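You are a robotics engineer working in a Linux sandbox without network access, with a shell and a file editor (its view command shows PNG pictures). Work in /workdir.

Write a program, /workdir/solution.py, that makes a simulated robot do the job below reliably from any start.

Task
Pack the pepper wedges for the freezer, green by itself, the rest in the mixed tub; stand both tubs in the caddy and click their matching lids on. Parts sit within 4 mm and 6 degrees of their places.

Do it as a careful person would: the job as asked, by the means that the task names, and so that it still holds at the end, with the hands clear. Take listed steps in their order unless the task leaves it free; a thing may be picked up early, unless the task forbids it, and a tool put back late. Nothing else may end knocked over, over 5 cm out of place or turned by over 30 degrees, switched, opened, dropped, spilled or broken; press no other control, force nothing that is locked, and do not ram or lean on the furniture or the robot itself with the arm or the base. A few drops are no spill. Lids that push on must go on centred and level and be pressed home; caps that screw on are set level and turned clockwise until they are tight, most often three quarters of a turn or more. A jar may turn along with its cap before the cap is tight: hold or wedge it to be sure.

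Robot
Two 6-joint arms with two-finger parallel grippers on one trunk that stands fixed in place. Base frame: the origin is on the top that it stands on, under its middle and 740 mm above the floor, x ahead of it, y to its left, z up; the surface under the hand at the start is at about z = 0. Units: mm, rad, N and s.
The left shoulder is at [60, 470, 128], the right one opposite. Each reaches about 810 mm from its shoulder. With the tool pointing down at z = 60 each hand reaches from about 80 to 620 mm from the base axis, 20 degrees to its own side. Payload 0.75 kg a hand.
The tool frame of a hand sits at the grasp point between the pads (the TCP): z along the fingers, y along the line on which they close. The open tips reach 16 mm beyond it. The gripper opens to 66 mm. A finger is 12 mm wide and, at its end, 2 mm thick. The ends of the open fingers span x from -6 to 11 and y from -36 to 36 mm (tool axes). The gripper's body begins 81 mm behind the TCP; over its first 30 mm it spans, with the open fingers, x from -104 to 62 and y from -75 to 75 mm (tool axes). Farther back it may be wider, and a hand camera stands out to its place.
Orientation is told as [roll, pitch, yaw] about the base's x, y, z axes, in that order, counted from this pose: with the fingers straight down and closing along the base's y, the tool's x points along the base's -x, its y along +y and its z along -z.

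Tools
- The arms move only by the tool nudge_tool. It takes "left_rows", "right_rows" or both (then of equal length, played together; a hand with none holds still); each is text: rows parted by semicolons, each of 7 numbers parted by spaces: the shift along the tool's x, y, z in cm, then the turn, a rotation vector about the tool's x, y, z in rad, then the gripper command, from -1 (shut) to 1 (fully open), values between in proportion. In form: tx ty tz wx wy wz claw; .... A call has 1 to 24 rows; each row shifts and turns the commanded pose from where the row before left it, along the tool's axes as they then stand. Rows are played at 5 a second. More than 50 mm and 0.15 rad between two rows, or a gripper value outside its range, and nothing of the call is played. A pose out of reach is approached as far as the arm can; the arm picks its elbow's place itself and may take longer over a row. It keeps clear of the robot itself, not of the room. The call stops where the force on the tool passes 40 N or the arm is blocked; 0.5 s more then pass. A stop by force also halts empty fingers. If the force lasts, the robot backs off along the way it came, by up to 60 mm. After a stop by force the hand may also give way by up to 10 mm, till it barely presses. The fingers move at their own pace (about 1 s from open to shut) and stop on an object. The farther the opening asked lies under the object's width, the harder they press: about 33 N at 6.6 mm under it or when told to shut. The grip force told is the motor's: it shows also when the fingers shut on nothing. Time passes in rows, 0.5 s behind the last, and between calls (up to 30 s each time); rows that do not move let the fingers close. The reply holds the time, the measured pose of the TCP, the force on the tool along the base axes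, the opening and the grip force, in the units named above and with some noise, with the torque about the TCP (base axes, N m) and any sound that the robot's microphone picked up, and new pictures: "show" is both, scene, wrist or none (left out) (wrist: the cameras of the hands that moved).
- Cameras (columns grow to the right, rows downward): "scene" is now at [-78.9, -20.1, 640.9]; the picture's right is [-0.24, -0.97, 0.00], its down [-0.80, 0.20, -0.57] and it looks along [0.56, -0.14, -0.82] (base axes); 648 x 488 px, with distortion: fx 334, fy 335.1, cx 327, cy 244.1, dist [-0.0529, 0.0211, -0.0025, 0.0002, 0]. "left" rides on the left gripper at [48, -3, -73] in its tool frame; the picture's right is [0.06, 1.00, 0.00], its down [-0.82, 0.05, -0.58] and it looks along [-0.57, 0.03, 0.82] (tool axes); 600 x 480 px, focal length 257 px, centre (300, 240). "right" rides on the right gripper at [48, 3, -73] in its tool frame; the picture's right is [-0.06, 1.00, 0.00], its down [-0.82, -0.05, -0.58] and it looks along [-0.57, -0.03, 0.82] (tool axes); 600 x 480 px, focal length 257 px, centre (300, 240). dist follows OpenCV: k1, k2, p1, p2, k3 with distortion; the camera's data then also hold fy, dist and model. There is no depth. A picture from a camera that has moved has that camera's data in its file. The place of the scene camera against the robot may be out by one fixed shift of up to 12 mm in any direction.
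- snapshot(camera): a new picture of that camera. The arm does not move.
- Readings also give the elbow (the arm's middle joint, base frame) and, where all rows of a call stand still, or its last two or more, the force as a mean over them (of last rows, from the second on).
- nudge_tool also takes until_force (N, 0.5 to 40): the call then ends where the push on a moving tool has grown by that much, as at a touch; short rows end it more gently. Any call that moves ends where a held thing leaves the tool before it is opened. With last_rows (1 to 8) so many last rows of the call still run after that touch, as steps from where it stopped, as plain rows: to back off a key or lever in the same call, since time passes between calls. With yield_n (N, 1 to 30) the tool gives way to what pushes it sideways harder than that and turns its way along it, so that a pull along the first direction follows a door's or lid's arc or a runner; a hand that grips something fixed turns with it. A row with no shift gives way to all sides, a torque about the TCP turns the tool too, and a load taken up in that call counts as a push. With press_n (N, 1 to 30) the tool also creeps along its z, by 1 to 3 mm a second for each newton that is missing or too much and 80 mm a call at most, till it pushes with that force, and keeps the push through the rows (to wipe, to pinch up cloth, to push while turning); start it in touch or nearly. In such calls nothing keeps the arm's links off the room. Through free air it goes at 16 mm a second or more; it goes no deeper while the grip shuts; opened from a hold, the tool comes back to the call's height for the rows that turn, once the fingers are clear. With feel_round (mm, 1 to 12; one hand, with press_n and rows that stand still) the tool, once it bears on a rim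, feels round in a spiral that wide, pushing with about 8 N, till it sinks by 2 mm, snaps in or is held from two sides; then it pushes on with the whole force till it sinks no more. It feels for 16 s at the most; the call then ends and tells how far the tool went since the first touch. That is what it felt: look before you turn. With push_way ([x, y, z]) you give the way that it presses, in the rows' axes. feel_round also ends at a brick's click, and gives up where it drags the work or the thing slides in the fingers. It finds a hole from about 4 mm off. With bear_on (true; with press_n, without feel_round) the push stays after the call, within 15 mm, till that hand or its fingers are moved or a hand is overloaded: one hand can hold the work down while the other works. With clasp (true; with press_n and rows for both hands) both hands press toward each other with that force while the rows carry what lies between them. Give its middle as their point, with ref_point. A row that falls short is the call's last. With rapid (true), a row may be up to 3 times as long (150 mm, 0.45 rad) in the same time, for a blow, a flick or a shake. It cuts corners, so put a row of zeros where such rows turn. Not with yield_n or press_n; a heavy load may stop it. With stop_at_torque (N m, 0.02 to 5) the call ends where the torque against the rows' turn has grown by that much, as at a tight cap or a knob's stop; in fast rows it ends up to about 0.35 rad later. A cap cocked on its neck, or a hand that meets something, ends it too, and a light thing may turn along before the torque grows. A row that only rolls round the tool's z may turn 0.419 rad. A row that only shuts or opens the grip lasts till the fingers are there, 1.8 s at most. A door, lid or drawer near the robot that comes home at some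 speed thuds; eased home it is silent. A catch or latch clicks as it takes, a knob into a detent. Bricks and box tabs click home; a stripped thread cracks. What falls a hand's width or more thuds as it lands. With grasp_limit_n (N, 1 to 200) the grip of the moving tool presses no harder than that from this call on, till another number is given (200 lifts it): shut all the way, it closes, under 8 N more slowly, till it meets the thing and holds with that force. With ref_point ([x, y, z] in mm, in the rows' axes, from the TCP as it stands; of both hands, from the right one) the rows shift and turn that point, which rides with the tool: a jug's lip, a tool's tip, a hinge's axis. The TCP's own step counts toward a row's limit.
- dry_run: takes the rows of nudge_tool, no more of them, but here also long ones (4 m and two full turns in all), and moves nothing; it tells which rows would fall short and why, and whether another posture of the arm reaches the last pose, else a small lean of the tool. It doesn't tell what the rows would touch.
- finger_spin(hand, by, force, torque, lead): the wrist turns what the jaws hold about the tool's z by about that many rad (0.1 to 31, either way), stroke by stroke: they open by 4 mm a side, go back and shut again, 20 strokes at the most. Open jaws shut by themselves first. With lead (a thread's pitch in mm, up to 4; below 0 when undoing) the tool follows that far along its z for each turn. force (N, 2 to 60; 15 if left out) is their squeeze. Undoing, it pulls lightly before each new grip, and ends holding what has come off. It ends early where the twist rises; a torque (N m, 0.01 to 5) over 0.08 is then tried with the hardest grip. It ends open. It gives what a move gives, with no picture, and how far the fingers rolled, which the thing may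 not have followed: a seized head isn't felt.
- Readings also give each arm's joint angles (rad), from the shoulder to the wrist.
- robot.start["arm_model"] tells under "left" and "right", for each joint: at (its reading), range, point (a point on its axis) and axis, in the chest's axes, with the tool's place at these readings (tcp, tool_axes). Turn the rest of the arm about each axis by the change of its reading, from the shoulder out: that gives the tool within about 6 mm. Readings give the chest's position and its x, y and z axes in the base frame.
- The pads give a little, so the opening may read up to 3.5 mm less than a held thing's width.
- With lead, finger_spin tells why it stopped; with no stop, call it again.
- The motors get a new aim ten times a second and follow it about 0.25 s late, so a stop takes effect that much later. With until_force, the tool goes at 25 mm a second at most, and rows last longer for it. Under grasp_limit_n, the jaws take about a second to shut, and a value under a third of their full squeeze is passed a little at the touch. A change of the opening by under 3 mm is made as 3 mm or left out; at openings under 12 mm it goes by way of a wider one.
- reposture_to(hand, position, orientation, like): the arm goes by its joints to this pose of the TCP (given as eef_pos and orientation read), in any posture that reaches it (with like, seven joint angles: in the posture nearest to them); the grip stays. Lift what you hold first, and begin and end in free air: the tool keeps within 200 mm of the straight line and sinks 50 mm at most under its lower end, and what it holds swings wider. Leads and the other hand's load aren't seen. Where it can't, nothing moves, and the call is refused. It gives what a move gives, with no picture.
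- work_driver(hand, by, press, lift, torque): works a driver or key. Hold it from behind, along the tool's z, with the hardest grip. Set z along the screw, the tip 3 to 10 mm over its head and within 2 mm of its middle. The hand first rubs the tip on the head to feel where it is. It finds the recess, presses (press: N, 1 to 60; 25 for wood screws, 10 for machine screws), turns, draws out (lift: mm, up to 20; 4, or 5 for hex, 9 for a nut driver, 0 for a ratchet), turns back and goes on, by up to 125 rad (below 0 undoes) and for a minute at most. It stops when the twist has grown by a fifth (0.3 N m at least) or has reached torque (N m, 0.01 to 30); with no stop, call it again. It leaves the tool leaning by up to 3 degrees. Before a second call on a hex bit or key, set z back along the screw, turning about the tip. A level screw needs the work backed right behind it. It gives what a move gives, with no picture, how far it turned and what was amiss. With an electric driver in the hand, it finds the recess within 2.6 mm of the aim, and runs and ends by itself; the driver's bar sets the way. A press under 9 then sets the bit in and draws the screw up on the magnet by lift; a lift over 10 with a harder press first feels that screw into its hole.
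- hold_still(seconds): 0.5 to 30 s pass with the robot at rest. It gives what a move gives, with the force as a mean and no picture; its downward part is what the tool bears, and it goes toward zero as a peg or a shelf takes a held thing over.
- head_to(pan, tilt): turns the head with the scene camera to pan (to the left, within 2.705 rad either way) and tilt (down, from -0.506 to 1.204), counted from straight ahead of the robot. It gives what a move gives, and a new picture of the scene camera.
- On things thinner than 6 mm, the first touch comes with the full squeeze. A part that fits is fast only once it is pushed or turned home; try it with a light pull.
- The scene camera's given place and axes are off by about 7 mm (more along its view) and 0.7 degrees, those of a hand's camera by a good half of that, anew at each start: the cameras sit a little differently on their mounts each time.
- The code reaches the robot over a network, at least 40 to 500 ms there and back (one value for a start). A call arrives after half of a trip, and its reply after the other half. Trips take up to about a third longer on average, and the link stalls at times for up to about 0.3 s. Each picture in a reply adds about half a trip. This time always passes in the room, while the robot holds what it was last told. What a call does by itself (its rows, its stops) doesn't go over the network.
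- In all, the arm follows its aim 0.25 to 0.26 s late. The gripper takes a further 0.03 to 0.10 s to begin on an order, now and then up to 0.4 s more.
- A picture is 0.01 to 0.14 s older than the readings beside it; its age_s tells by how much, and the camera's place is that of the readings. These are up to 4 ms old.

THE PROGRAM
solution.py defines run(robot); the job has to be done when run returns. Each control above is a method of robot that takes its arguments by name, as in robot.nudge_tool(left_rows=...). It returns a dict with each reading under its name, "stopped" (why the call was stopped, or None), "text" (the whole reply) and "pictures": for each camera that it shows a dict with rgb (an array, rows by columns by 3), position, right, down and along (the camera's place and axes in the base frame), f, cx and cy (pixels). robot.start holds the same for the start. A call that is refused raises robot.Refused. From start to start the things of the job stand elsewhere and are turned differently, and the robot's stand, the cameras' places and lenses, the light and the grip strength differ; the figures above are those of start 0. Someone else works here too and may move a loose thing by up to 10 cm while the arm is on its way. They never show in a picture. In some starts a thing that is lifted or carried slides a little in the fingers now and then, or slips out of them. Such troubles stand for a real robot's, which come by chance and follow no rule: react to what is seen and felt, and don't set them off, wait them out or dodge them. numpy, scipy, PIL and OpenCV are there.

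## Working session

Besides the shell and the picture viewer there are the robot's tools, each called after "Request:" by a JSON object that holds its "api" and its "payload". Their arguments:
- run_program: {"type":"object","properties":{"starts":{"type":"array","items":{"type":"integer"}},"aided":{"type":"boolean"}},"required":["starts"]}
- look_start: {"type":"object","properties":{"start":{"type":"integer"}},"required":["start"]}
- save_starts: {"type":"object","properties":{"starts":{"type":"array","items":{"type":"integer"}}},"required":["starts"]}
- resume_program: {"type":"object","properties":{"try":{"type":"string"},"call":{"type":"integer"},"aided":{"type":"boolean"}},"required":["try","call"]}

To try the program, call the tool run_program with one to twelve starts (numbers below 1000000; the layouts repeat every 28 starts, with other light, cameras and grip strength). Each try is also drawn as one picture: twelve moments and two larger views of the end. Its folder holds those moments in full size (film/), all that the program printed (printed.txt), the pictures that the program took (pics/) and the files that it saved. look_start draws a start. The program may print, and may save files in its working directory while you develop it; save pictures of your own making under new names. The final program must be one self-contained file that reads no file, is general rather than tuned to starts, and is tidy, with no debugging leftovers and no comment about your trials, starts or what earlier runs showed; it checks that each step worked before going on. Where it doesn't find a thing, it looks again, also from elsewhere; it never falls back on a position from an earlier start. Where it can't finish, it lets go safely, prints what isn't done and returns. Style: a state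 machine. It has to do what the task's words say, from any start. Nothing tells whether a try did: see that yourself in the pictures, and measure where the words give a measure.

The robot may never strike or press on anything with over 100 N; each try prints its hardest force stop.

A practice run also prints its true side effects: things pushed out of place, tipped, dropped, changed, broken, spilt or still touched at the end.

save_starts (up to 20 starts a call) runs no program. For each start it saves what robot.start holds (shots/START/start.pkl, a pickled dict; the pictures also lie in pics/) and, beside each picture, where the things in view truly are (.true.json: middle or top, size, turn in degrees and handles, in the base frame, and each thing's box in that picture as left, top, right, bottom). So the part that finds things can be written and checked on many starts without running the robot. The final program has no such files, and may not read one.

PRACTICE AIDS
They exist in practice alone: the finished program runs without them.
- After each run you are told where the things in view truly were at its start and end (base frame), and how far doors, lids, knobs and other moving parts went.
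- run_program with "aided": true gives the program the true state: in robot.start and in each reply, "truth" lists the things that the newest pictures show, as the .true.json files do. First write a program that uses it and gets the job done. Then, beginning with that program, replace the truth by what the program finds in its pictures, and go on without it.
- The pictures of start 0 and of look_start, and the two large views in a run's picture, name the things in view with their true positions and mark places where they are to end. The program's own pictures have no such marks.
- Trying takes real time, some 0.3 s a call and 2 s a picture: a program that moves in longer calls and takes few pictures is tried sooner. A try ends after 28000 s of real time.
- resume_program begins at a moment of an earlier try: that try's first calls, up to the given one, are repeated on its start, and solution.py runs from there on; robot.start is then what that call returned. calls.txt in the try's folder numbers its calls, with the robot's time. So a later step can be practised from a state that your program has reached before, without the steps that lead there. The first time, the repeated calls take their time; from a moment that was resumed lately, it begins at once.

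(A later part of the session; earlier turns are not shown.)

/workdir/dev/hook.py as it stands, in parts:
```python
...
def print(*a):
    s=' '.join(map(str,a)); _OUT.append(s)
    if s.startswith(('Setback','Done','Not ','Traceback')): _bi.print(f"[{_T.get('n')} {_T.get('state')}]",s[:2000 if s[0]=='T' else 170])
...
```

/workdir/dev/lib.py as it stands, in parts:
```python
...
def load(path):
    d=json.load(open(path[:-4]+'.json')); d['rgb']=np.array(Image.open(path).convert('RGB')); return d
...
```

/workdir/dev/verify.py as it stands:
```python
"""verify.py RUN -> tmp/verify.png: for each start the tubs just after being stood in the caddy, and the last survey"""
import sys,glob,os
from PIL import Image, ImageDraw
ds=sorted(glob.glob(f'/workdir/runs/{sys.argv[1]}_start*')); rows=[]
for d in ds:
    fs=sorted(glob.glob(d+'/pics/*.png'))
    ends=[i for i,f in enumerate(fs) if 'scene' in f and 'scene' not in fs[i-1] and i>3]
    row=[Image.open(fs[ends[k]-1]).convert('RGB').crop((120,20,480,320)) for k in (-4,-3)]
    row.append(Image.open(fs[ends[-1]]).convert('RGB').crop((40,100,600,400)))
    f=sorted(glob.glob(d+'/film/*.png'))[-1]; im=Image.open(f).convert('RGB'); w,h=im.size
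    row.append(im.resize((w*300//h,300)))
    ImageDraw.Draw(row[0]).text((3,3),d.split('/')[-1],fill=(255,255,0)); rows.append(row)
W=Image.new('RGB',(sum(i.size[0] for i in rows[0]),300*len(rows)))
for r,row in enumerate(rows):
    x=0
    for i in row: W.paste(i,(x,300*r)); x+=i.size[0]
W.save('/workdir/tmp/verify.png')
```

View /workdir/tmp/verify.png

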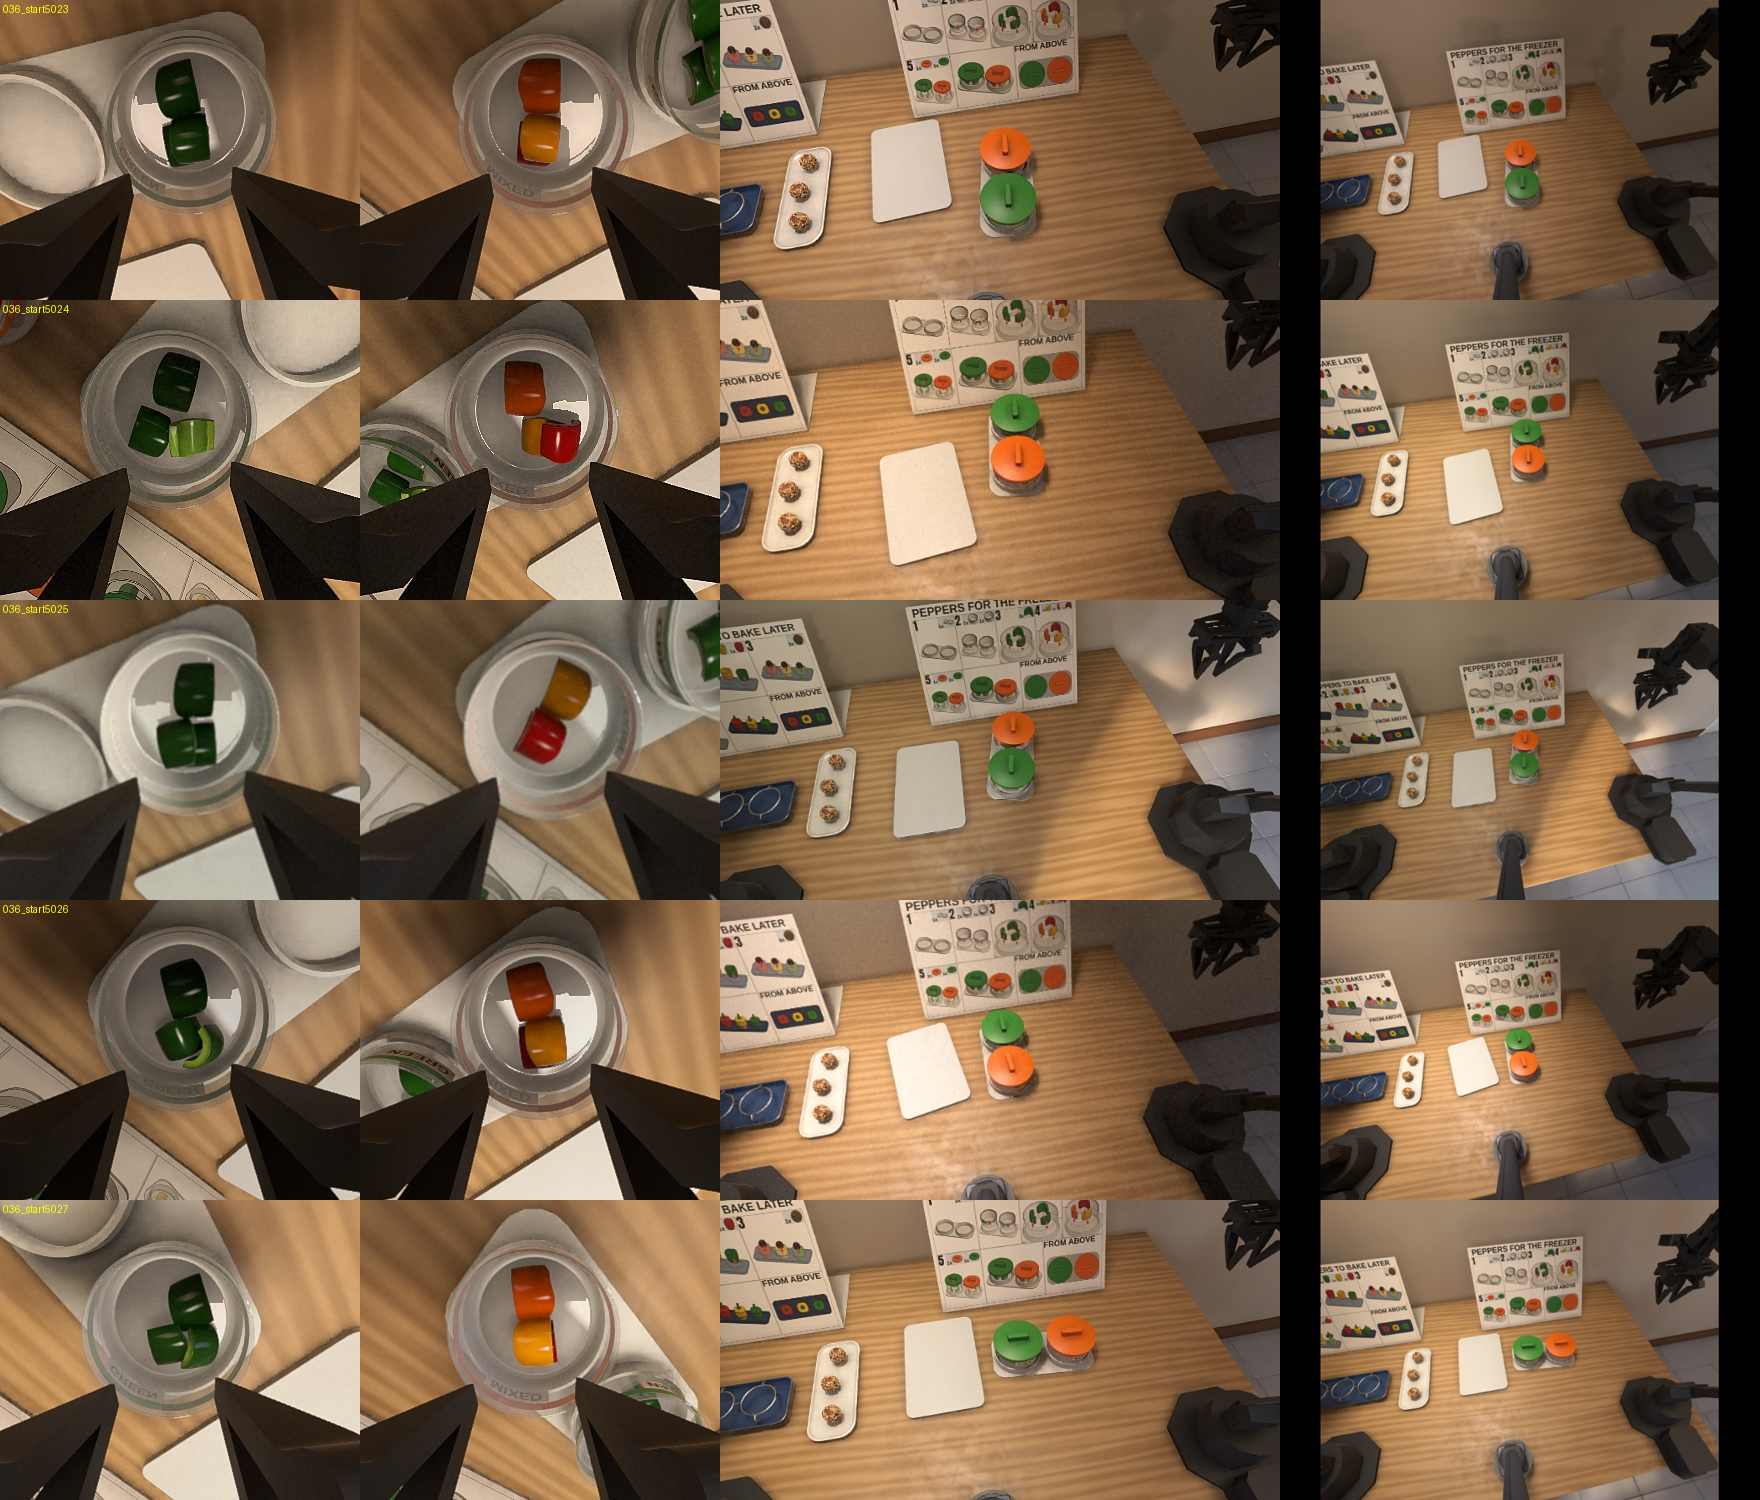

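Request:
{"api": "run_program", "payload": {"starts": [5028,5029,5030,5031,5032]}}

```text
start 5028: the program ran to its end; ended at 632 s after 302 calls; force stops 0; side effects: none; picture: runs/037_start5028/film.png
truly, at the start (base frame, mm): freezer caddy middle [274.0, -105.0, 11.0], turned -161.0 degrees; green pepper tub middle [275.0, -332.0, 27.0], turned -100.0 degrees; mixed pepper tub middle [401.0, -292.0, 27.0], turned -89.0 degrees; green pepper wedge middle [233.0, 29.0, 18.0], turned -176.0 degrees; green pepper wedge middle [280.0, 183.0, 13.0], turned -9.0 degrees; green pepper wedge middle [417.0, 39.0, 18.0], turned 5.0 degrees; red pepper wedge middle [301.0, 233.0, 8.0], turned 49.0 degrees; orange pepper wedge middle [356.0, 44.0, 18.0], turned 23.0 degrees; yellow pepper wedge middle [525.0, 174.0, 8.0], turned -168.0 degrees; tub lid middle [423.0, -432.0, 13.0], turned -129.0 degrees; tub lid middle [264.0, -476.0, 13.0], turned 106.0 degrees; small white chopping board middle [323.0, 89.0, 5.0], turned -85.0 degrees; rice ball middle [303.0, 329.0, 23.0], turned -90.0 degrees; rice ball middle [373.0, 339.0, 23.0], turned -20.0 degrees; rice ball middle [443.0, 329.0, 23.0], turned 50.0 degrees; oblong plate middle [373.0, 334.0, 6.0], turned -90.0 degrees
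truly, at the end (base frame, mm): freezer caddy middle [273.0, -107.0, 11.0], turned -161.0 degrees; green pepper tub middle [327.0, -88.0, 31.0], turned -68.0 degrees; mixed pepper tub middle [220.0, -127.0, 31.0], turned -41.0 degrees; green pepper wedge middle [313.0, -71.0, 15.0], turned -14.0 degrees; red pepper wedge middle [225.0, -122.0, 24.0], turned 71.0 degrees; orange pepper wedge middle [227.0, -113.0, 16.0], turned -108.0 degrees; yellow pepper wedge middle [215.0, -149.0, 16.0], turned 73.0 degrees; tub lid middle [327.0, -88.0, 65.0], turned -162.0 degrees; tub lid middle [220.0, -127.0, 65.0], turned -162.0 degrees; pepper roaster middle [358.0, 559.0, 16.0], turned -90.0 degrees; rice ball middle [303.0, 329.0, 23.0], turned -90.0 degrees; rice ball middle [373.0, 339.0, 23.0], turned -20.0 degrees; oblong plate middle [373.0, 334.0, 6.0], turned -90.0 degrees; rice ball middle [443.0, 329.0, 23.0], turned 50.0 degrees; leaflet middle [632.0, 539.0, 133.0], turned -90.0 degrees; cored red pepper middle [466.0, 775.0, 38.0], turned -90.0 degrees
Done: no wedge lies loose; both tubs are in the caddy and shut.

start 5029: the program ran to its end; ended at 506 s after 274 calls; force stops 0; side effects: none; picture: runs/037_start5029/film.png
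truly, at the start (base frame, mm): freezer caddy middle [376.0, -156.0, 11.0], turned -89.0 degrees; green pepper tub middle [244.0, -322.0, 27.0], turned 95.0 degrees; mixed pepper tub middle [444.0, -379.0, 27.0], turned -99.0 degrees; green pepper wedge middle [253.0, -75.0, 8.0], turned 31.0 degrees; green pepper wedge middle [231.0, 97.0, 18.0], turned -47.0 degrees; green pepper wedge middle [500.0, -62.0, 8.0], turned 166.0 degrees; red pepper wedge middle [156.0, 104.0, 18.0], turned 33.0 degrees; orange pepper wedge middle [216.0, 17.0, 18.0], turned -73.0 degrees; yellow pepper wedge middle [335.0, 41.0, 18.0], turned -109.0 degrees; tub lid middle [599.0, -528.0, 13.0], turned 9.0 degrees; tub lid middle [249.0, -483.0, 13.0], turned -160.0 degrees; small white chopping board middle [262.0, 84.0, 5.0], turned -93.0 degrees; rice ball middle [303.0, 279.0, 23.0], turned -90.0 degrees; rice ball middle [373.0, 289.0, 23.0], turned -20.0 degrees; oblong plate middle [373.0, 284.0, 6.0], turned -90.0 degrees; rice ball middle [443.0, 279.0, 23.0], turned 50.0 degrees
truly, at the end (base frame, mm): freezer caddy middle [380.0, -153.0, 11.0], turned -89.0 degrees; green pepper tub middle [380.0, -95.0, 31.0], turned 97.0 degrees; mixed pepper tub middle [384.0, -211.0, 31.0], turned -70.0 degrees; green pepper wedge middle [363.0, -108.0, 16.0], turned 44.0 degrees; green pepper wedge middle [385.0, -90.0, 23.0], turned -134.0 degrees; red pepper wedge middle [382.0, -189.0, 16.0], turned 101.0 degrees; orange pepper wedge middle [368.0, -225.0, 16.0], turned -116.0 degrees; yellow pepper wedge middle [401.0, -214.0, 19.0], turned 169.0 degrees; tub lid middle [380.0, -95.0, 65.0], turned 95.0 degrees; tub lid middle [384.0, -211.0, 65.0], turned -85.0 degrees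; pepper roaster middle [358.0, 509.0, 16.0], turned -90.0 degrees; rice ball middle [303.0, 279.0, 23.0], turned -90.0 degrees; rice ball middle [373.0, 289.0, 23.0], turned -20.0 degrees; oblong plate middle [373.0, 284.0, 6.0], turned -90.0 degrees; rice ball middle [443.0, 279.0, 23.0], turned 50.0 degrees; leaflet middle [632.0, 489.0, 133.0], turned -90.0 degrees
Done: no wedge lies loose; both tubs are in the caddy and shut.

start 5030: the program ran to its end; ended at 701 s after 333 calls; force stops 0; side effects: none; picture: runs/037_start5030/film.png
truly, at the start (base frame, mm): freezer caddy middle [388.0, -121.0, 11.0], turned -90.0 degrees; green pepper tub middle [285.0, -324.0, 27.0], turned 2.0 degrees; mixed pepper tub middle [425.0, -313.0, 27.0], turned -94.0 degrees; green pepper wedge middle [242.0, 125.0, 8.0], turned 124.0 degrees; green pepper wedge middle [414.0, 214.0, 8.0], turned 113.0 degrees; green pepper wedge middle [479.0, 45.0, 18.0], turned -96.0 degrees; red pepper wedge middle [344.0, 239.0, 8.0], turned -72.0 degrees; orange pepper wedge middle [416.0, 35.0, 18.0], turned 42.0 degrees; yellow pepper wedge middle [523.0, 190.0, 8.0], turned 153.0 degrees; tub lid middle [594.0, -445.0, 13.0], turned -162.0 degrees; tub lid middle [357.0, -464.0, 13.0], turned -58.0 degrees; small white chopping board middle [380.0, 103.0, 5.0], turned -90.0 degrees; rice ball middle [303.0, 329.0, 23.0], turned -90.0 degrees; rice ball middle [373.0, 339.0, 23.0], turned -20.0 degrees; leaflet middle [626.0, -132.0, 133.0], turned -90.0 degrees; oblong plate middle [373.0, 334.0, 6.0], turned -90.0 degrees
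truly, at the end (base frame, mm): freezer caddy middle [390.0, -127.0, 11.0], turned -88.0 degrees; green pepper tub middle [386.0, -71.0, 31.0], turned 20.0 degrees; mixed pepper tub middle [393.0, -186.0, 31.0], turned -84.0 degrees; green pepper wedge middle [402.0, -53.0, 23.0], turned -130.0 degrees; red pepper wedge middle [408.0, -184.0, 16.0], turned -167.0 degrees; orange pepper wedge middle [375.0, -198.0, 16.0], turned 23.0 degrees; yellow pepper wedge middle [421.0, -184.0, 23.0], turned 8.0 degrees; tub lid middle [386.0, -71.0, 65.0], turned -86.0 degrees; tub lid middle [393.0, -186.0, 65.0], turned 94.0 degrees; pepper roaster middle [358.0, 559.0, 16.0], turned -90.0 degrees; rice ball middle [303.0, 329.0, 23.0], turned -90.0 degrees; rice ball middle [373.0, 339.0, 23.0], turned -20.0 degrees; oblong plate middle [373.0, 334.0, 6.0], turned -90.0 degrees; rice ball middle [443.0, 329.0, 23.0], turned 50.0 degrees; leaflet middle [632.0, 539.0, 133.0], turned -90.0 degrees
Setback: the fingers have shut at 0 mm
Done: no wedge lies loose; both tubs are in the caddy and shut.

start 5031: the program ran to its end; ended at 572 s after 299 calls; force stops 0; side effects: none; picture: runs/037_start5031/film.png
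truly, at the start (base frame, mm): freezer caddy middle [194.0, -165.0, 11.0], turned 3.0 degrees; green pepper tub middle [249.0, -336.0, 27.0], turned -100.0 degrees; mixed pepper tub middle [376.0, -303.0, 27.0], turned -86.0 degrees; green pepper wedge middle [231.0, 2.0, 11.0], turned -95.0 degrees; green pepper wedge middle [344.0, 226.0, 8.0], turned 43.0 degrees; green pepper wedge middle [325.0, -1.0, 11.0], turned 7.0 degrees; red pepper wedge middle [234.0, 95.0, 18.0], turned -28.0 degrees; orange pepper wedge middle [294.0, 57.0, 18.0], turned 112.0 degrees; yellow pepper wedge middle [488.0, 164.0, 8.0], turned -47.0 degrees; tub lid middle [475.0, -485.0, 13.0], turned 142.0 degrees; tub lid middle [240.0, -470.0, 13.0], turned -3.0 degrees; small white chopping board middle [266.0, 96.0, 5.0], turned -96.0 degrees; leaflet middle [544.0, -143.0, 133.0], turned -90.0 degrees; rice ball middle [393.0, 329.0, 23.0], turned 50.0 degrees; rice ball middle [323.0, 339.0, 23.0], turned -20.0 degrees; rice ball middle [253.0, 329.0, 23.0], turned -90.0 degrees
truly, at the end (base frame, mm): freezer caddy middle [194.0, -169.0, 11.0], turned 2.0 degrees; green pepper tub middle [250.0, -169.0, 31.0], turned -68.0 degrees; mixed pepper tub middle [136.0, -172.0, 31.0], turned -40.0 degrees; green pepper wedge middle [239.0, -186.0, 16.0], turned -103.0 degrees; green pepper wedge middle [233.0, -152.0, 19.0], turned -87.0 degrees; red pepper wedge middle [128.0, -190.0, 16.0], turned -110.0 degrees; orange pepper wedge middle [114.0, -156.0, 22.0], turned 154.0 degrees; yellow pepper wedge middle [130.0, -159.0, 16.0], turned -31.0 degrees; tub lid middle [250.0, -169.0, 65.0], turned 179.0 degrees; tub lid middle [136.0, -172.0, 65.0], turned -1.0 degrees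; pepper roaster middle [308.0, 559.0, 16.0], turned -90.0 degrees; rice ball middle [323.0, 339.0, 23.0], turned -20.0 degrees; rice ball middle [253.0, 329.0, 23.0], turned -90.0 degrees; oblong plate middle [323.0, 334.0, 6.0], turned -90.0 degrees; rice ball middle [393.0, 329.0, 23.0], turned 50.0 degrees; leaflet middle [582.0, 539.0, 133.0], turned -90.0 degrees
Setback: a wedge is not where it was
Done: no wedge lies loose; both tubs are in the caddy and shut.

start 5032: the program ran to its end; ended at 669 s after 323 calls; force stops 0; side effects: none; picture: runs/037_start5032/film.png
truly, at the start (base frame, mm): freezer caddy middle [170.0, -118.0, 11.0], turned 168.0 degrees; green pepper tub middle [236.0, -292.0, 27.0], turned -78.0 degrees; mixed pepper tub middle [389.0, -267.0, 27.0], turned -89.0 degrees; green pepper wedge middle [165.0, 92.0, 8.0], turned -164.0 degrees; green pepper wedge middle [273.0, 229.0, 8.0], turned -165.0 degrees; green pepper wedge middle [407.0, 106.0, 18.0], turned -46.0 degrees; red pepper wedge middle [246.0, 179.0, 18.0], turned 18.0 degrees; orange pepper wedge middle [341.0, 91.0, 18.0], turned 152.0 degrees; yellow pepper wedge middle [419.0, 166.0, 18.0], turned 12.0 degrees; tub lid middle [480.0, -398.0, 13.0], turned 164.0 degrees; tub lid middle [265.0, -438.0, 13.0], turned 173.0 degrees; small white chopping board middle [331.0, 101.0, 5.0], turned -96.0 degrees; leaflet middle [579.0, -84.0, 133.0], turned -88.0 degrees; rice ball middle [253.0, 329.0, 23.0], turned -90.0 degrees; rice ball middle [323.0, 339.0, 23.0], turned -20.0 degrees; rice ball middle [393.0, 329.0, 23.0], turned 50.0 degrees
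truly, at the end (base frame, mm): freezer caddy middle [168.0, -121.0, 11.0], turned 169.0 degrees; mixed pepper tub middle [223.0, -135.0, 31.0], turned -66.0 degrees; yellow pepper wedge middle [229.0, -127.0, 23.0], turned 42.0 degrees; tub lid middle [111.0, -112.0, 65.0], turned 170.0 degrees; tub lid middle [223.0, -135.0, 65.0], turned 171.0 degrees; pepper roaster middle [308.0, 559.0, 16.0], turned -90.0 degrees; rice ball middle [323.0, 339.0, 23.0], turned -20.0 degrees; rice ball middle [253.0, 329.0, 23.0], turned -90.0 degrees; oblong plate middle [323.0, 334.0, 6.0], turned -90.0 degrees; rice ball middle [393.0, 329.0, 23.0], turned 50.0 degrees; leaflet middle [582.0, 539.0, 133.0], turned -90.0 degrees; bamboo chopping board middle [328.0, 821.0, 5.0], turned -90.0 degrees
Done: no wedge lies loose; both tubs are in the caddy and shut.
```

```bash
cd /workdir && python3 dev/verify.py 037; cat > /tmp/l.py <<'E'
import pickle,numpy as np
for s in (4008,4006):
    L=pickle.load(open(f'runs/032_start{s}/log.pkl','rb')); last=None
    for e in L:
        for t in e['reply'].get('truth') or []:
            if 'caddy' in t['name']:
                c=np.array(t['centre'])
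                if last is None or np.linalg.norm(c-last[0])>2.5:
                    print(s,e['n'],e['state'],c,'since',last and last[1],'R hand',e['reply']['right_eef_pos'])
                    last=[c,e['n']]
                last[1]=e['n']
E
python3 /tmp/l.py
```

```text
4008 1 survey [ 358. -121.   11.] since None R hand [380.1, -239.5, 210.9]
4008 48 pick_wedge [ 305. -172.   11.] since 47 R hand [279.7, -490.1, 258.5]
4008 93 relay_wedge [ 307. -174.   11.] since 92 R hand [280.2, -490.5, 257.5]
4008 94 relay_wedge [ 309. -176.   11.] since 93 R hand [280.2, -490.5, 257.5]
4008 301 press_lid [ 306. -177.   11.] since 300 R hand [308.7, -235.5, 112.1]
4006 1 survey [ 257. -121.   11.] since None R hand [295.5, -296.2, 341.9]
4006 268 press_lid [ 255. -123.   11.] since 267 R hand [219.8, -78.1, 82.8]
4006 299 press_lid [ 253. -128.   11.] since 298 R hand [282.1, -167.1, 76.9]
4006 301 press_lid [ 250. -132.   11.] since 300 R hand [273.6, -159.8, 108.6]
```

View /workdir/tmp/verify.png

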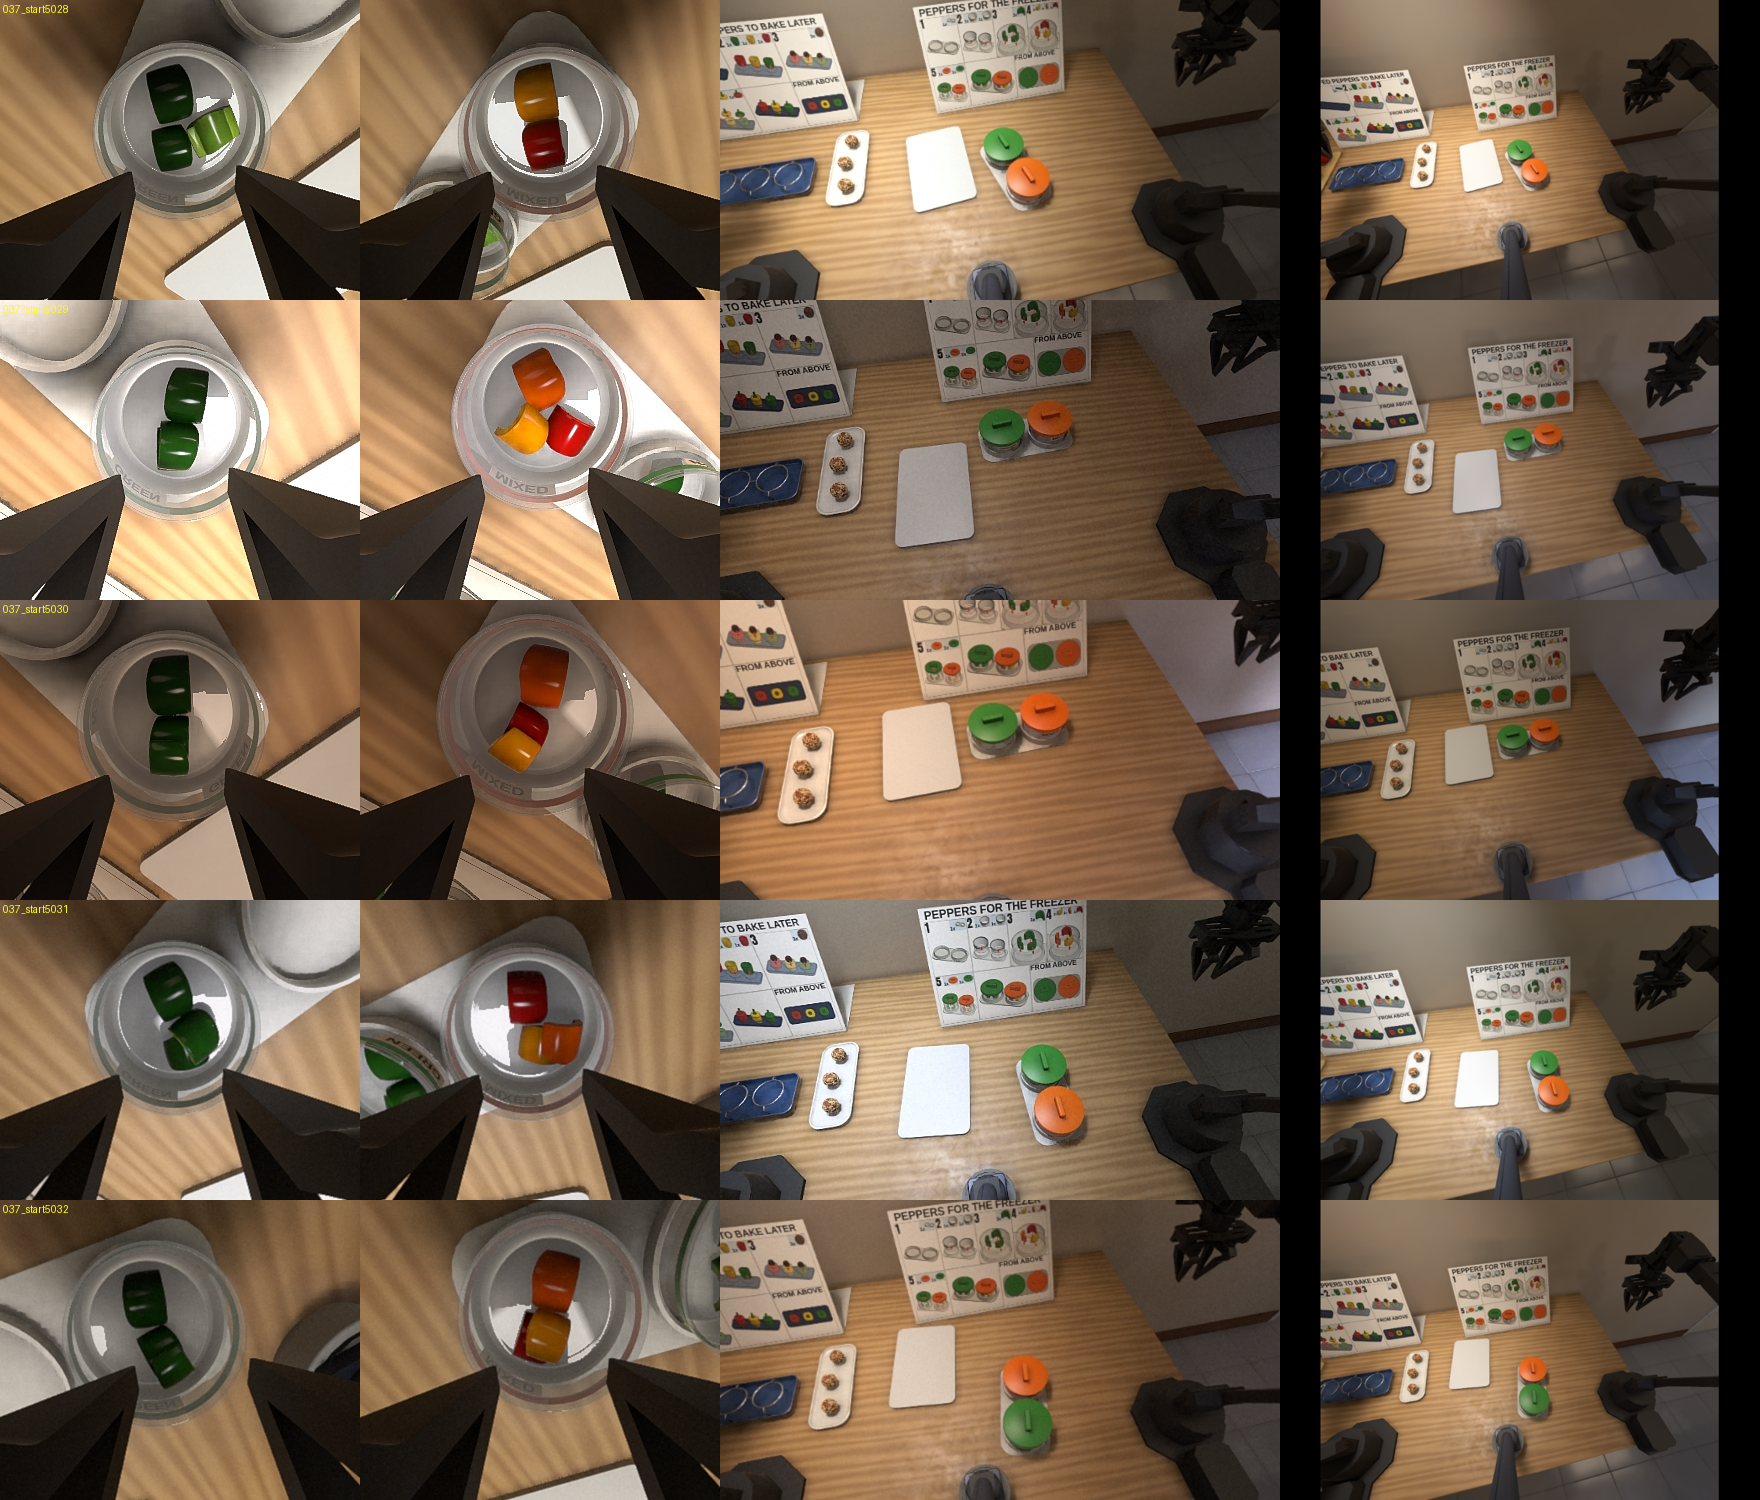

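Request:
{"api": "run_program", "payload": {"starts": [5033,5034,5035,5036,5037]}}

```text
start 5033: the program ran to its end; ended at 652 s after 332 calls; force stops 0; side effects: none; picture: runs/038_start5033/film.png
truly, at the start (base frame, mm): freezer caddy middle [327.0, -43.0, 11.0], turned 2.0 degrees; green pepper tub middle [229.0, -222.0, 27.0], turned -15.0 degrees; mixed pepper tub middle [389.0, -263.0, 27.0], turned -38.0 degrees; green pepper wedge middle [220.0, 65.0, 8.0], turned 103.0 degrees; green pepper wedge middle [342.0, 198.0, 13.0], turned 85.0 degrees; green pepper wedge middle [474.0, 90.0, 23.0], turned -118.0 degrees; red pepper wedge middle [203.0, 132.0, 8.0], turned -21.0 degrees; orange pepper wedge middle [303.0, 58.0, 18.0], turned 142.0 degrees; yellow pepper wedge middle [486.0, 130.0, 18.0], turned -4.0 degrees; tub lid middle [471.0, -431.0, 13.0], turned 7.0 degrees; tub lid middle [311.0, -426.0, 13.0], turned 93.0 degrees; small white chopping board middle [394.0, 123.0, 5.0], turned -88.0 degrees; leaflet middle [631.0, -94.0, 133.0], turned -90.0 degrees; rice ball middle [303.0, 329.0, 23.0], turned -90.0 degrees; rice ball middle [373.0, 339.0, 23.0], turned -20.0 degrees; rice ball middle [443.0, 329.0, 23.0], turned 50.0 degrees
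truly, at the end (base frame, mm): freezer caddy middle [330.0, -48.0, 11.0], turned 3.0 degrees; green pepper tub middle [388.0, -47.0, 31.0], turned -15.0 degrees; mixed pepper tub middle [272.0, -52.0, 31.0], turned -7.0 degrees; green pepper wedge middle [367.0, -42.0, 16.0], turned 121.0 degrees; tub lid middle [388.0, -47.0, 65.0], turned 4.0 degrees; tub lid middle [272.0, -52.0, 65.0], turned 2.0 degrees; rice ball middle [303.0, 329.0, 23.0], turned -90.0 degrees; rice ball middle [373.0, 339.0, 23.0], turned -20.0 degrees; oblong plate middle [373.0, 334.0, 6.0], turned -90.0 degrees; rice ball middle [443.0, 329.0, 23.0], turned 50.0 degrees; leaflet middle [632.0, 539.0, 133.0], turned -90.0 degrees
Done: no wedge lies loose; both tubs are in the caddy and shut.

start 5034: the program ran to its end; ended at 572 s after 313 calls; force stops 0; side effects: none; picture: runs/038_start5034/film.png
truly, at the start (base frame, mm): freezer caddy middle [200.0, -113.0, 11.0], turned 94.0 degrees; green pepper tub middle [248.0, -306.0, 27.0], turned -90.0 degrees; mixed pepper tub middle [396.0, -315.0, 27.0], turned -94.0 degrees; green pepper wedge middle [130.0, 72.0, 18.0], turned 137.0 degrees; green pepper wedge middle [247.0, 163.0, 18.0], turned 51.0 degrees; green pepper wedge middle [363.0, 57.0, 8.0], turned 117.0 degrees; red pepper wedge middle [96.0, 115.0, 13.0], turned 34.0 degrees; orange pepper wedge middle [252.0, 74.0, 18.0], turned -91.0 degrees; yellow pepper wedge middle [278.0, 219.0, 13.0], turned -61.0 degrees; tub lid middle [384.0, -154.0, 13.0], turned 14.0 degrees; tub lid middle [313.0, -460.0, 13.0], turned -13.0 degrees; small white chopping board middle [221.0, 133.0, 5.0], turned -85.0 degrees; leaflet middle [572.0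, -85.0, 133.0], turned -92.0 degrees; rice ball middle [393.0, 329.0, 23.0], turned 50.0 degrees; rice ball middle [323.0, 339.0, 23.0], turned -20.0 degrees; rice ball middle [253.0, 329.0, 23.0], turned -90.0 degrees
truly, at the end (base frame, mm): freezer caddy middle [201.0, -111.0, 11.0], turned 94.0 degrees; green pepper tub middle [198.0, -54.0, 31.0], turned -47.0 degrees; mixed pepper tub middle [206.0, -168.0, 31.0], turned -50.0 degrees; red pepper wedge middle [211.0, -157.0, 23.0], turned -52.0 degrees; tub lid middle [198.0, -54.0, 65.0], turned 95.0 degrees; tub lid middle [206.0, -168.0, 65.0], turned 95.0 degrees; pepper roaster middle [308.0, 559.0, 16.0], turned -90.0 degrees; rice ball middle [323.0, 339.0, 23.0], turned -20.0 degrees; rice ball middle [253.0, 329.0, 23.0], turned -90.0 degrees; oblong plate middle [323.0, 334.0, 6.0], turned -90.0 degrees; rice ball middle [393.0, 329.0, 23.0], turned 50.0 degrees; leaflet middle [582.0, 539.0, 133.0], turned -90.0 degrees; cored red pepper middle [416.0, 775.0, 38.0], turned -90.0 degrees; bamboo chopping board middle [328.0, 821.0, 5.0], turned -90.0 degrees; small white chopping board middle [225.0, 125.0, 5.0], turned -86.0 degrees
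Done: no wedge lies loose; both tubs are in the caddy and shut.

start 5035: the program ran to its end; ended at 721 s after 321 calls; force stops 0; side effects: none; picture: runs/038_start5035/film.png
truly, at the start (base frame, mm): freezer caddy middle [278.0, -132.0, 11.0], turned 146.0 degrees; green pepper tub middle [231.0, -315.0, 27.0], turned -98.0 degrees; mixed pepper tub middle [395.0, -352.0, 27.0], turned 0.0 degrees; green pepper wedge middle [178.0, 110.0, 8.0], turned -10.0 degrees; green pepper wedge middle [268.0, 199.0, 8.0], turned 6.0 degrees; green pepper wedge middle [367.0, 19.0, 12.0], turned -73.0 degrees; red pepper wedge middle [217.0, 174.0, 18.0], turned 161.0 degrees; orange pepper wedge middle [334.0, 121.0, 18.0], turned 140.0 degrees; yellow pepper wedge middle [388.0, 207.0, 8.0], turned 20.0 degrees; tub lid middle [460.0, -471.0, 13.0], turned -178.0 degrees; tub lid middle [223.0, -454.0, 13.0], turned -103.0 degrees; small white chopping board middle [323.0, 104.0, 5.0], turned -90.0 degrees; leaflet middle [576.0, -151.0, 133.0], turned -89.0 degrees; rice ball middle [393.0, 329.0, 23.0], turned 50.0 degrees; rice ball middle [323.0, 339.0, 23.0], turned -20.0 degrees; rice ball middle [253.0, 329.0, 23.0], turned -90.0 degrees
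truly, at the end (base frame, mm): freezer caddy middle [280.0, -131.0, 11.0], turned 147.0 degrees; green pepper tub middle [233.0, -102.0, 31.0], turned -68.0 degrees; mixed pepper tub middle [329.0, -161.0, 31.0], turned 34.0 degrees; green pepper wedge middle [242.0, -86.0, 16.0], turned -113.0 degrees; red pepper wedge middle [332.0, -157.0, 23.0], turned 41.0 degrees; orange pepper wedge middle [314.0, -178.0, 16.0], turned 45.0 degrees; tub lid middle [233.0, -102.0, 65.0], turned -40.0 degrees; tub lid middle [329.0, -161.0, 65.0], turned 141.0 degrees; pepper roaster middle [308.0, 559.0, 16.0], turned -90.0 degrees; rice ball middle [323.0, 339.0, 23.0], turned -20.0 degrees; rice ball middle [253.0, 329.0, 23.0], turned -90.0 degrees; oblong plate middle [323.0, 334.0, 6.0], turned -90.0 degrees; rice ball middle [393.0, 329.0, 23.0], turned 50.0 degrees; leaflet middle [582.0, 539.0, 133.0], turned -90.0 degrees
Done: no wedge lies loose; both tubs are in the caddy and shut.

start 5036: the program ran to its end; ended at 738 s after 339 calls; force stops 0; side effects: none; picture: runs/038_start5036/film.png
truly, at the start (base frame, mm): freezer caddy middle [322.0, -105.0, 11.0], turned -90.0 degrees; green pepper tub middle [146.0, -293.0, 27.0], turned -135.0 degrees; mixed pepper tub middle [378.0, -298.0, 27.0], turned -97.0 degrees; green pepper wedge middle [206.0, 99.0, 18.0], turned 132.0 degrees; green pepper wedge middle [343.0, 206.0, 8.0], turned 13.0 degrees; green pepper wedge middle [464.0, 123.0, 8.0], turned -55.0 degrees; red pepper wedge middle [230.0, 152.0, 18.0], turned -99.0 degrees; orange pepper wedge middle [298.0, 119.0, 18.0], turned 86.0 degrees; yellow pepper wedge middle [407.0, 226.0, 8.0], turned 44.0 degrees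; tub lid middle [485.0, -453.0, 13.0], turned -55.0 degrees; tub lid middle [245.0, -447.0, 13.0], turned 7.0 degrees; small white chopping board middle [323.0, 104.0, 5.0], turned -90.0 degrees; leaflet middle [559.0, -142.0, 133.0], turned -89.0 degrees; rice ball middle [393.0, 329.0, 23.0], turned 50.0 degrees; rice ball middle [323.0, 339.0, 23.0], turned -20.0 degrees; rice ball middle [253.0, 329.0, 23.0], turned -90.0 degrees
truly, at the end (base frame, mm): freezer caddy middle [324.0, -104.0, 11.0], turned -90.0 degrees; green pepper tub middle [322.0, -47.0, 31.0], turned -119.0 degrees; mixed pepper tub middle [324.0, -162.0, 31.0], turned -86.0 degrees; green pepper wedge middle [322.0, -41.0, 23.0], turned 77.0 degrees; orange pepper wedge middle [308.0, -176.0, 16.0], turned 37.0 degrees; tub lid middle [322.0, -47.0, 65.0], turned 90.0 degrees; tub lid middle [324.0, -162.0, 65.0], turned 90.0 degrees; pepper roaster middle [308.0, 559.0, 16.0], turned -90.0 degrees; rice ball middle [323.0, 339.0, 23.0], turned -20.0 degrees; rice ball middle [253.0, 329.0, 23.0], turned -90.0 degrees; oblong plate middle [323.0, 334.0, 6.0], turned -90.0 degrees; rice ball middle [393.0, 329.0, 23.0], turned 50.0 degrees; leaflet middle [582.0, 539.0, 133.0], turned -90.0 degrees
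Setback: the fingers have shut at 0 mm
Done: no wedge lies loose; both tubs are in the caddy and shut.

start 5037: the program ran to its end; ended at 540 s after 286 calls; force stops 0; side effects: none; picture: runs/038_start5037/film.png
truly, at the start (base frame, mm): freezer caddy middle [385.0, -101.0, 11.0], turned -90.0 degrees; green pepper tub middle [247.0, -306.0, 27.0], turned 24.0 degrees; mixed pepper tub middle [409.0, -292.0, 27.0], turned -100.0 degrees; green pepper wedge middle [269.0, -30.0, 8.0], turned -67.0 degrees; green pepper wedge middle [309.0, 124.0, 18.0], turned 62.0 degrees; green pepper wedge middle [485.0, -20.0, 8.0], turned -54.0 degrees; red pepper wedge middle [208.0, 143.0, 18.0], turned 28.0 degrees; orange pepper wedge middle [250.0, 71.0, 18.0], turned 41.0 degrees; yellow pepper wedge middle [342.0, 74.0, 18.0], turned -22.0 degrees; tub lid middle [574.0, -447.0, 13.0], turned -120.0 degrees; tub lid middle [357.0, -464.0, 13.0], turned 86.0 degrees; small white chopping board middle [296.0, 133.0, 5.0], turned -102.0 degrees; rice ball middle [303.0, 329.0, 23.0], turned -90.0 degrees; rice ball middle [373.0, 339.0, 23.0], turned -20.0 degrees; rice ball middle [443.0, 329.0, 23.0], turned 50.0 degrees; oblong plate middle [373.0, 334.0, 6.0], turned -90.0 degrees
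truly, at the end (base frame, mm): freezer caddy middle [383.0, -94.0, 11.0], turned -91.0 degrees; green pepper tub middle [383.0, -37.0, 31.0], turned 20.0 degrees; mixed pepper tub middle [380.0, -151.0, 31.0], turned -85.0 degrees; green pepper wedge middle [405.0, -40.0, 19.0], turned 68.0 degrees; green pepper wedge middle [383.0, -30.0, 16.0], turned -45.0 degrees; red pepper wedge middle [389.0, -142.0, 27.0], turned 45.0 degrees; orange pepper wedge middle [388.0, -142.0, 16.0], turned 45.0 degrees; yellow pepper wedge middle [365.0, -167.0, 16.0], turned -129.0 degrees; tub lid middle [383.0, -37.0, 65.0], turned 91.0 degrees; tub lid middle [380.0, -151.0, 65.0], turned 92.0 degrees; pepper roaster middle [358.0, 559.0, 16.0], turned -90.0 degrees; rice ball middle [303.0, 329.0, 23.0], turned -90.0 degrees; rice ball middle [373.0, 339.0, 23.0], turned -20.0 degrees; oblong plate middle [373.0, 334.0, 6.0], turned -90.0 degrees; rice ball middle [443.0, 329.0, 23.0], turned 50.0 degrees; leaflet middle [632.0, 539.0, 133.0], turned -90.0 degrees
Done: no wedge lies loose; both tubs are in the caddy and shut.
```

```bash
cd /workdir && python3 dev/verify.py 038
```

```text
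(no output)
```

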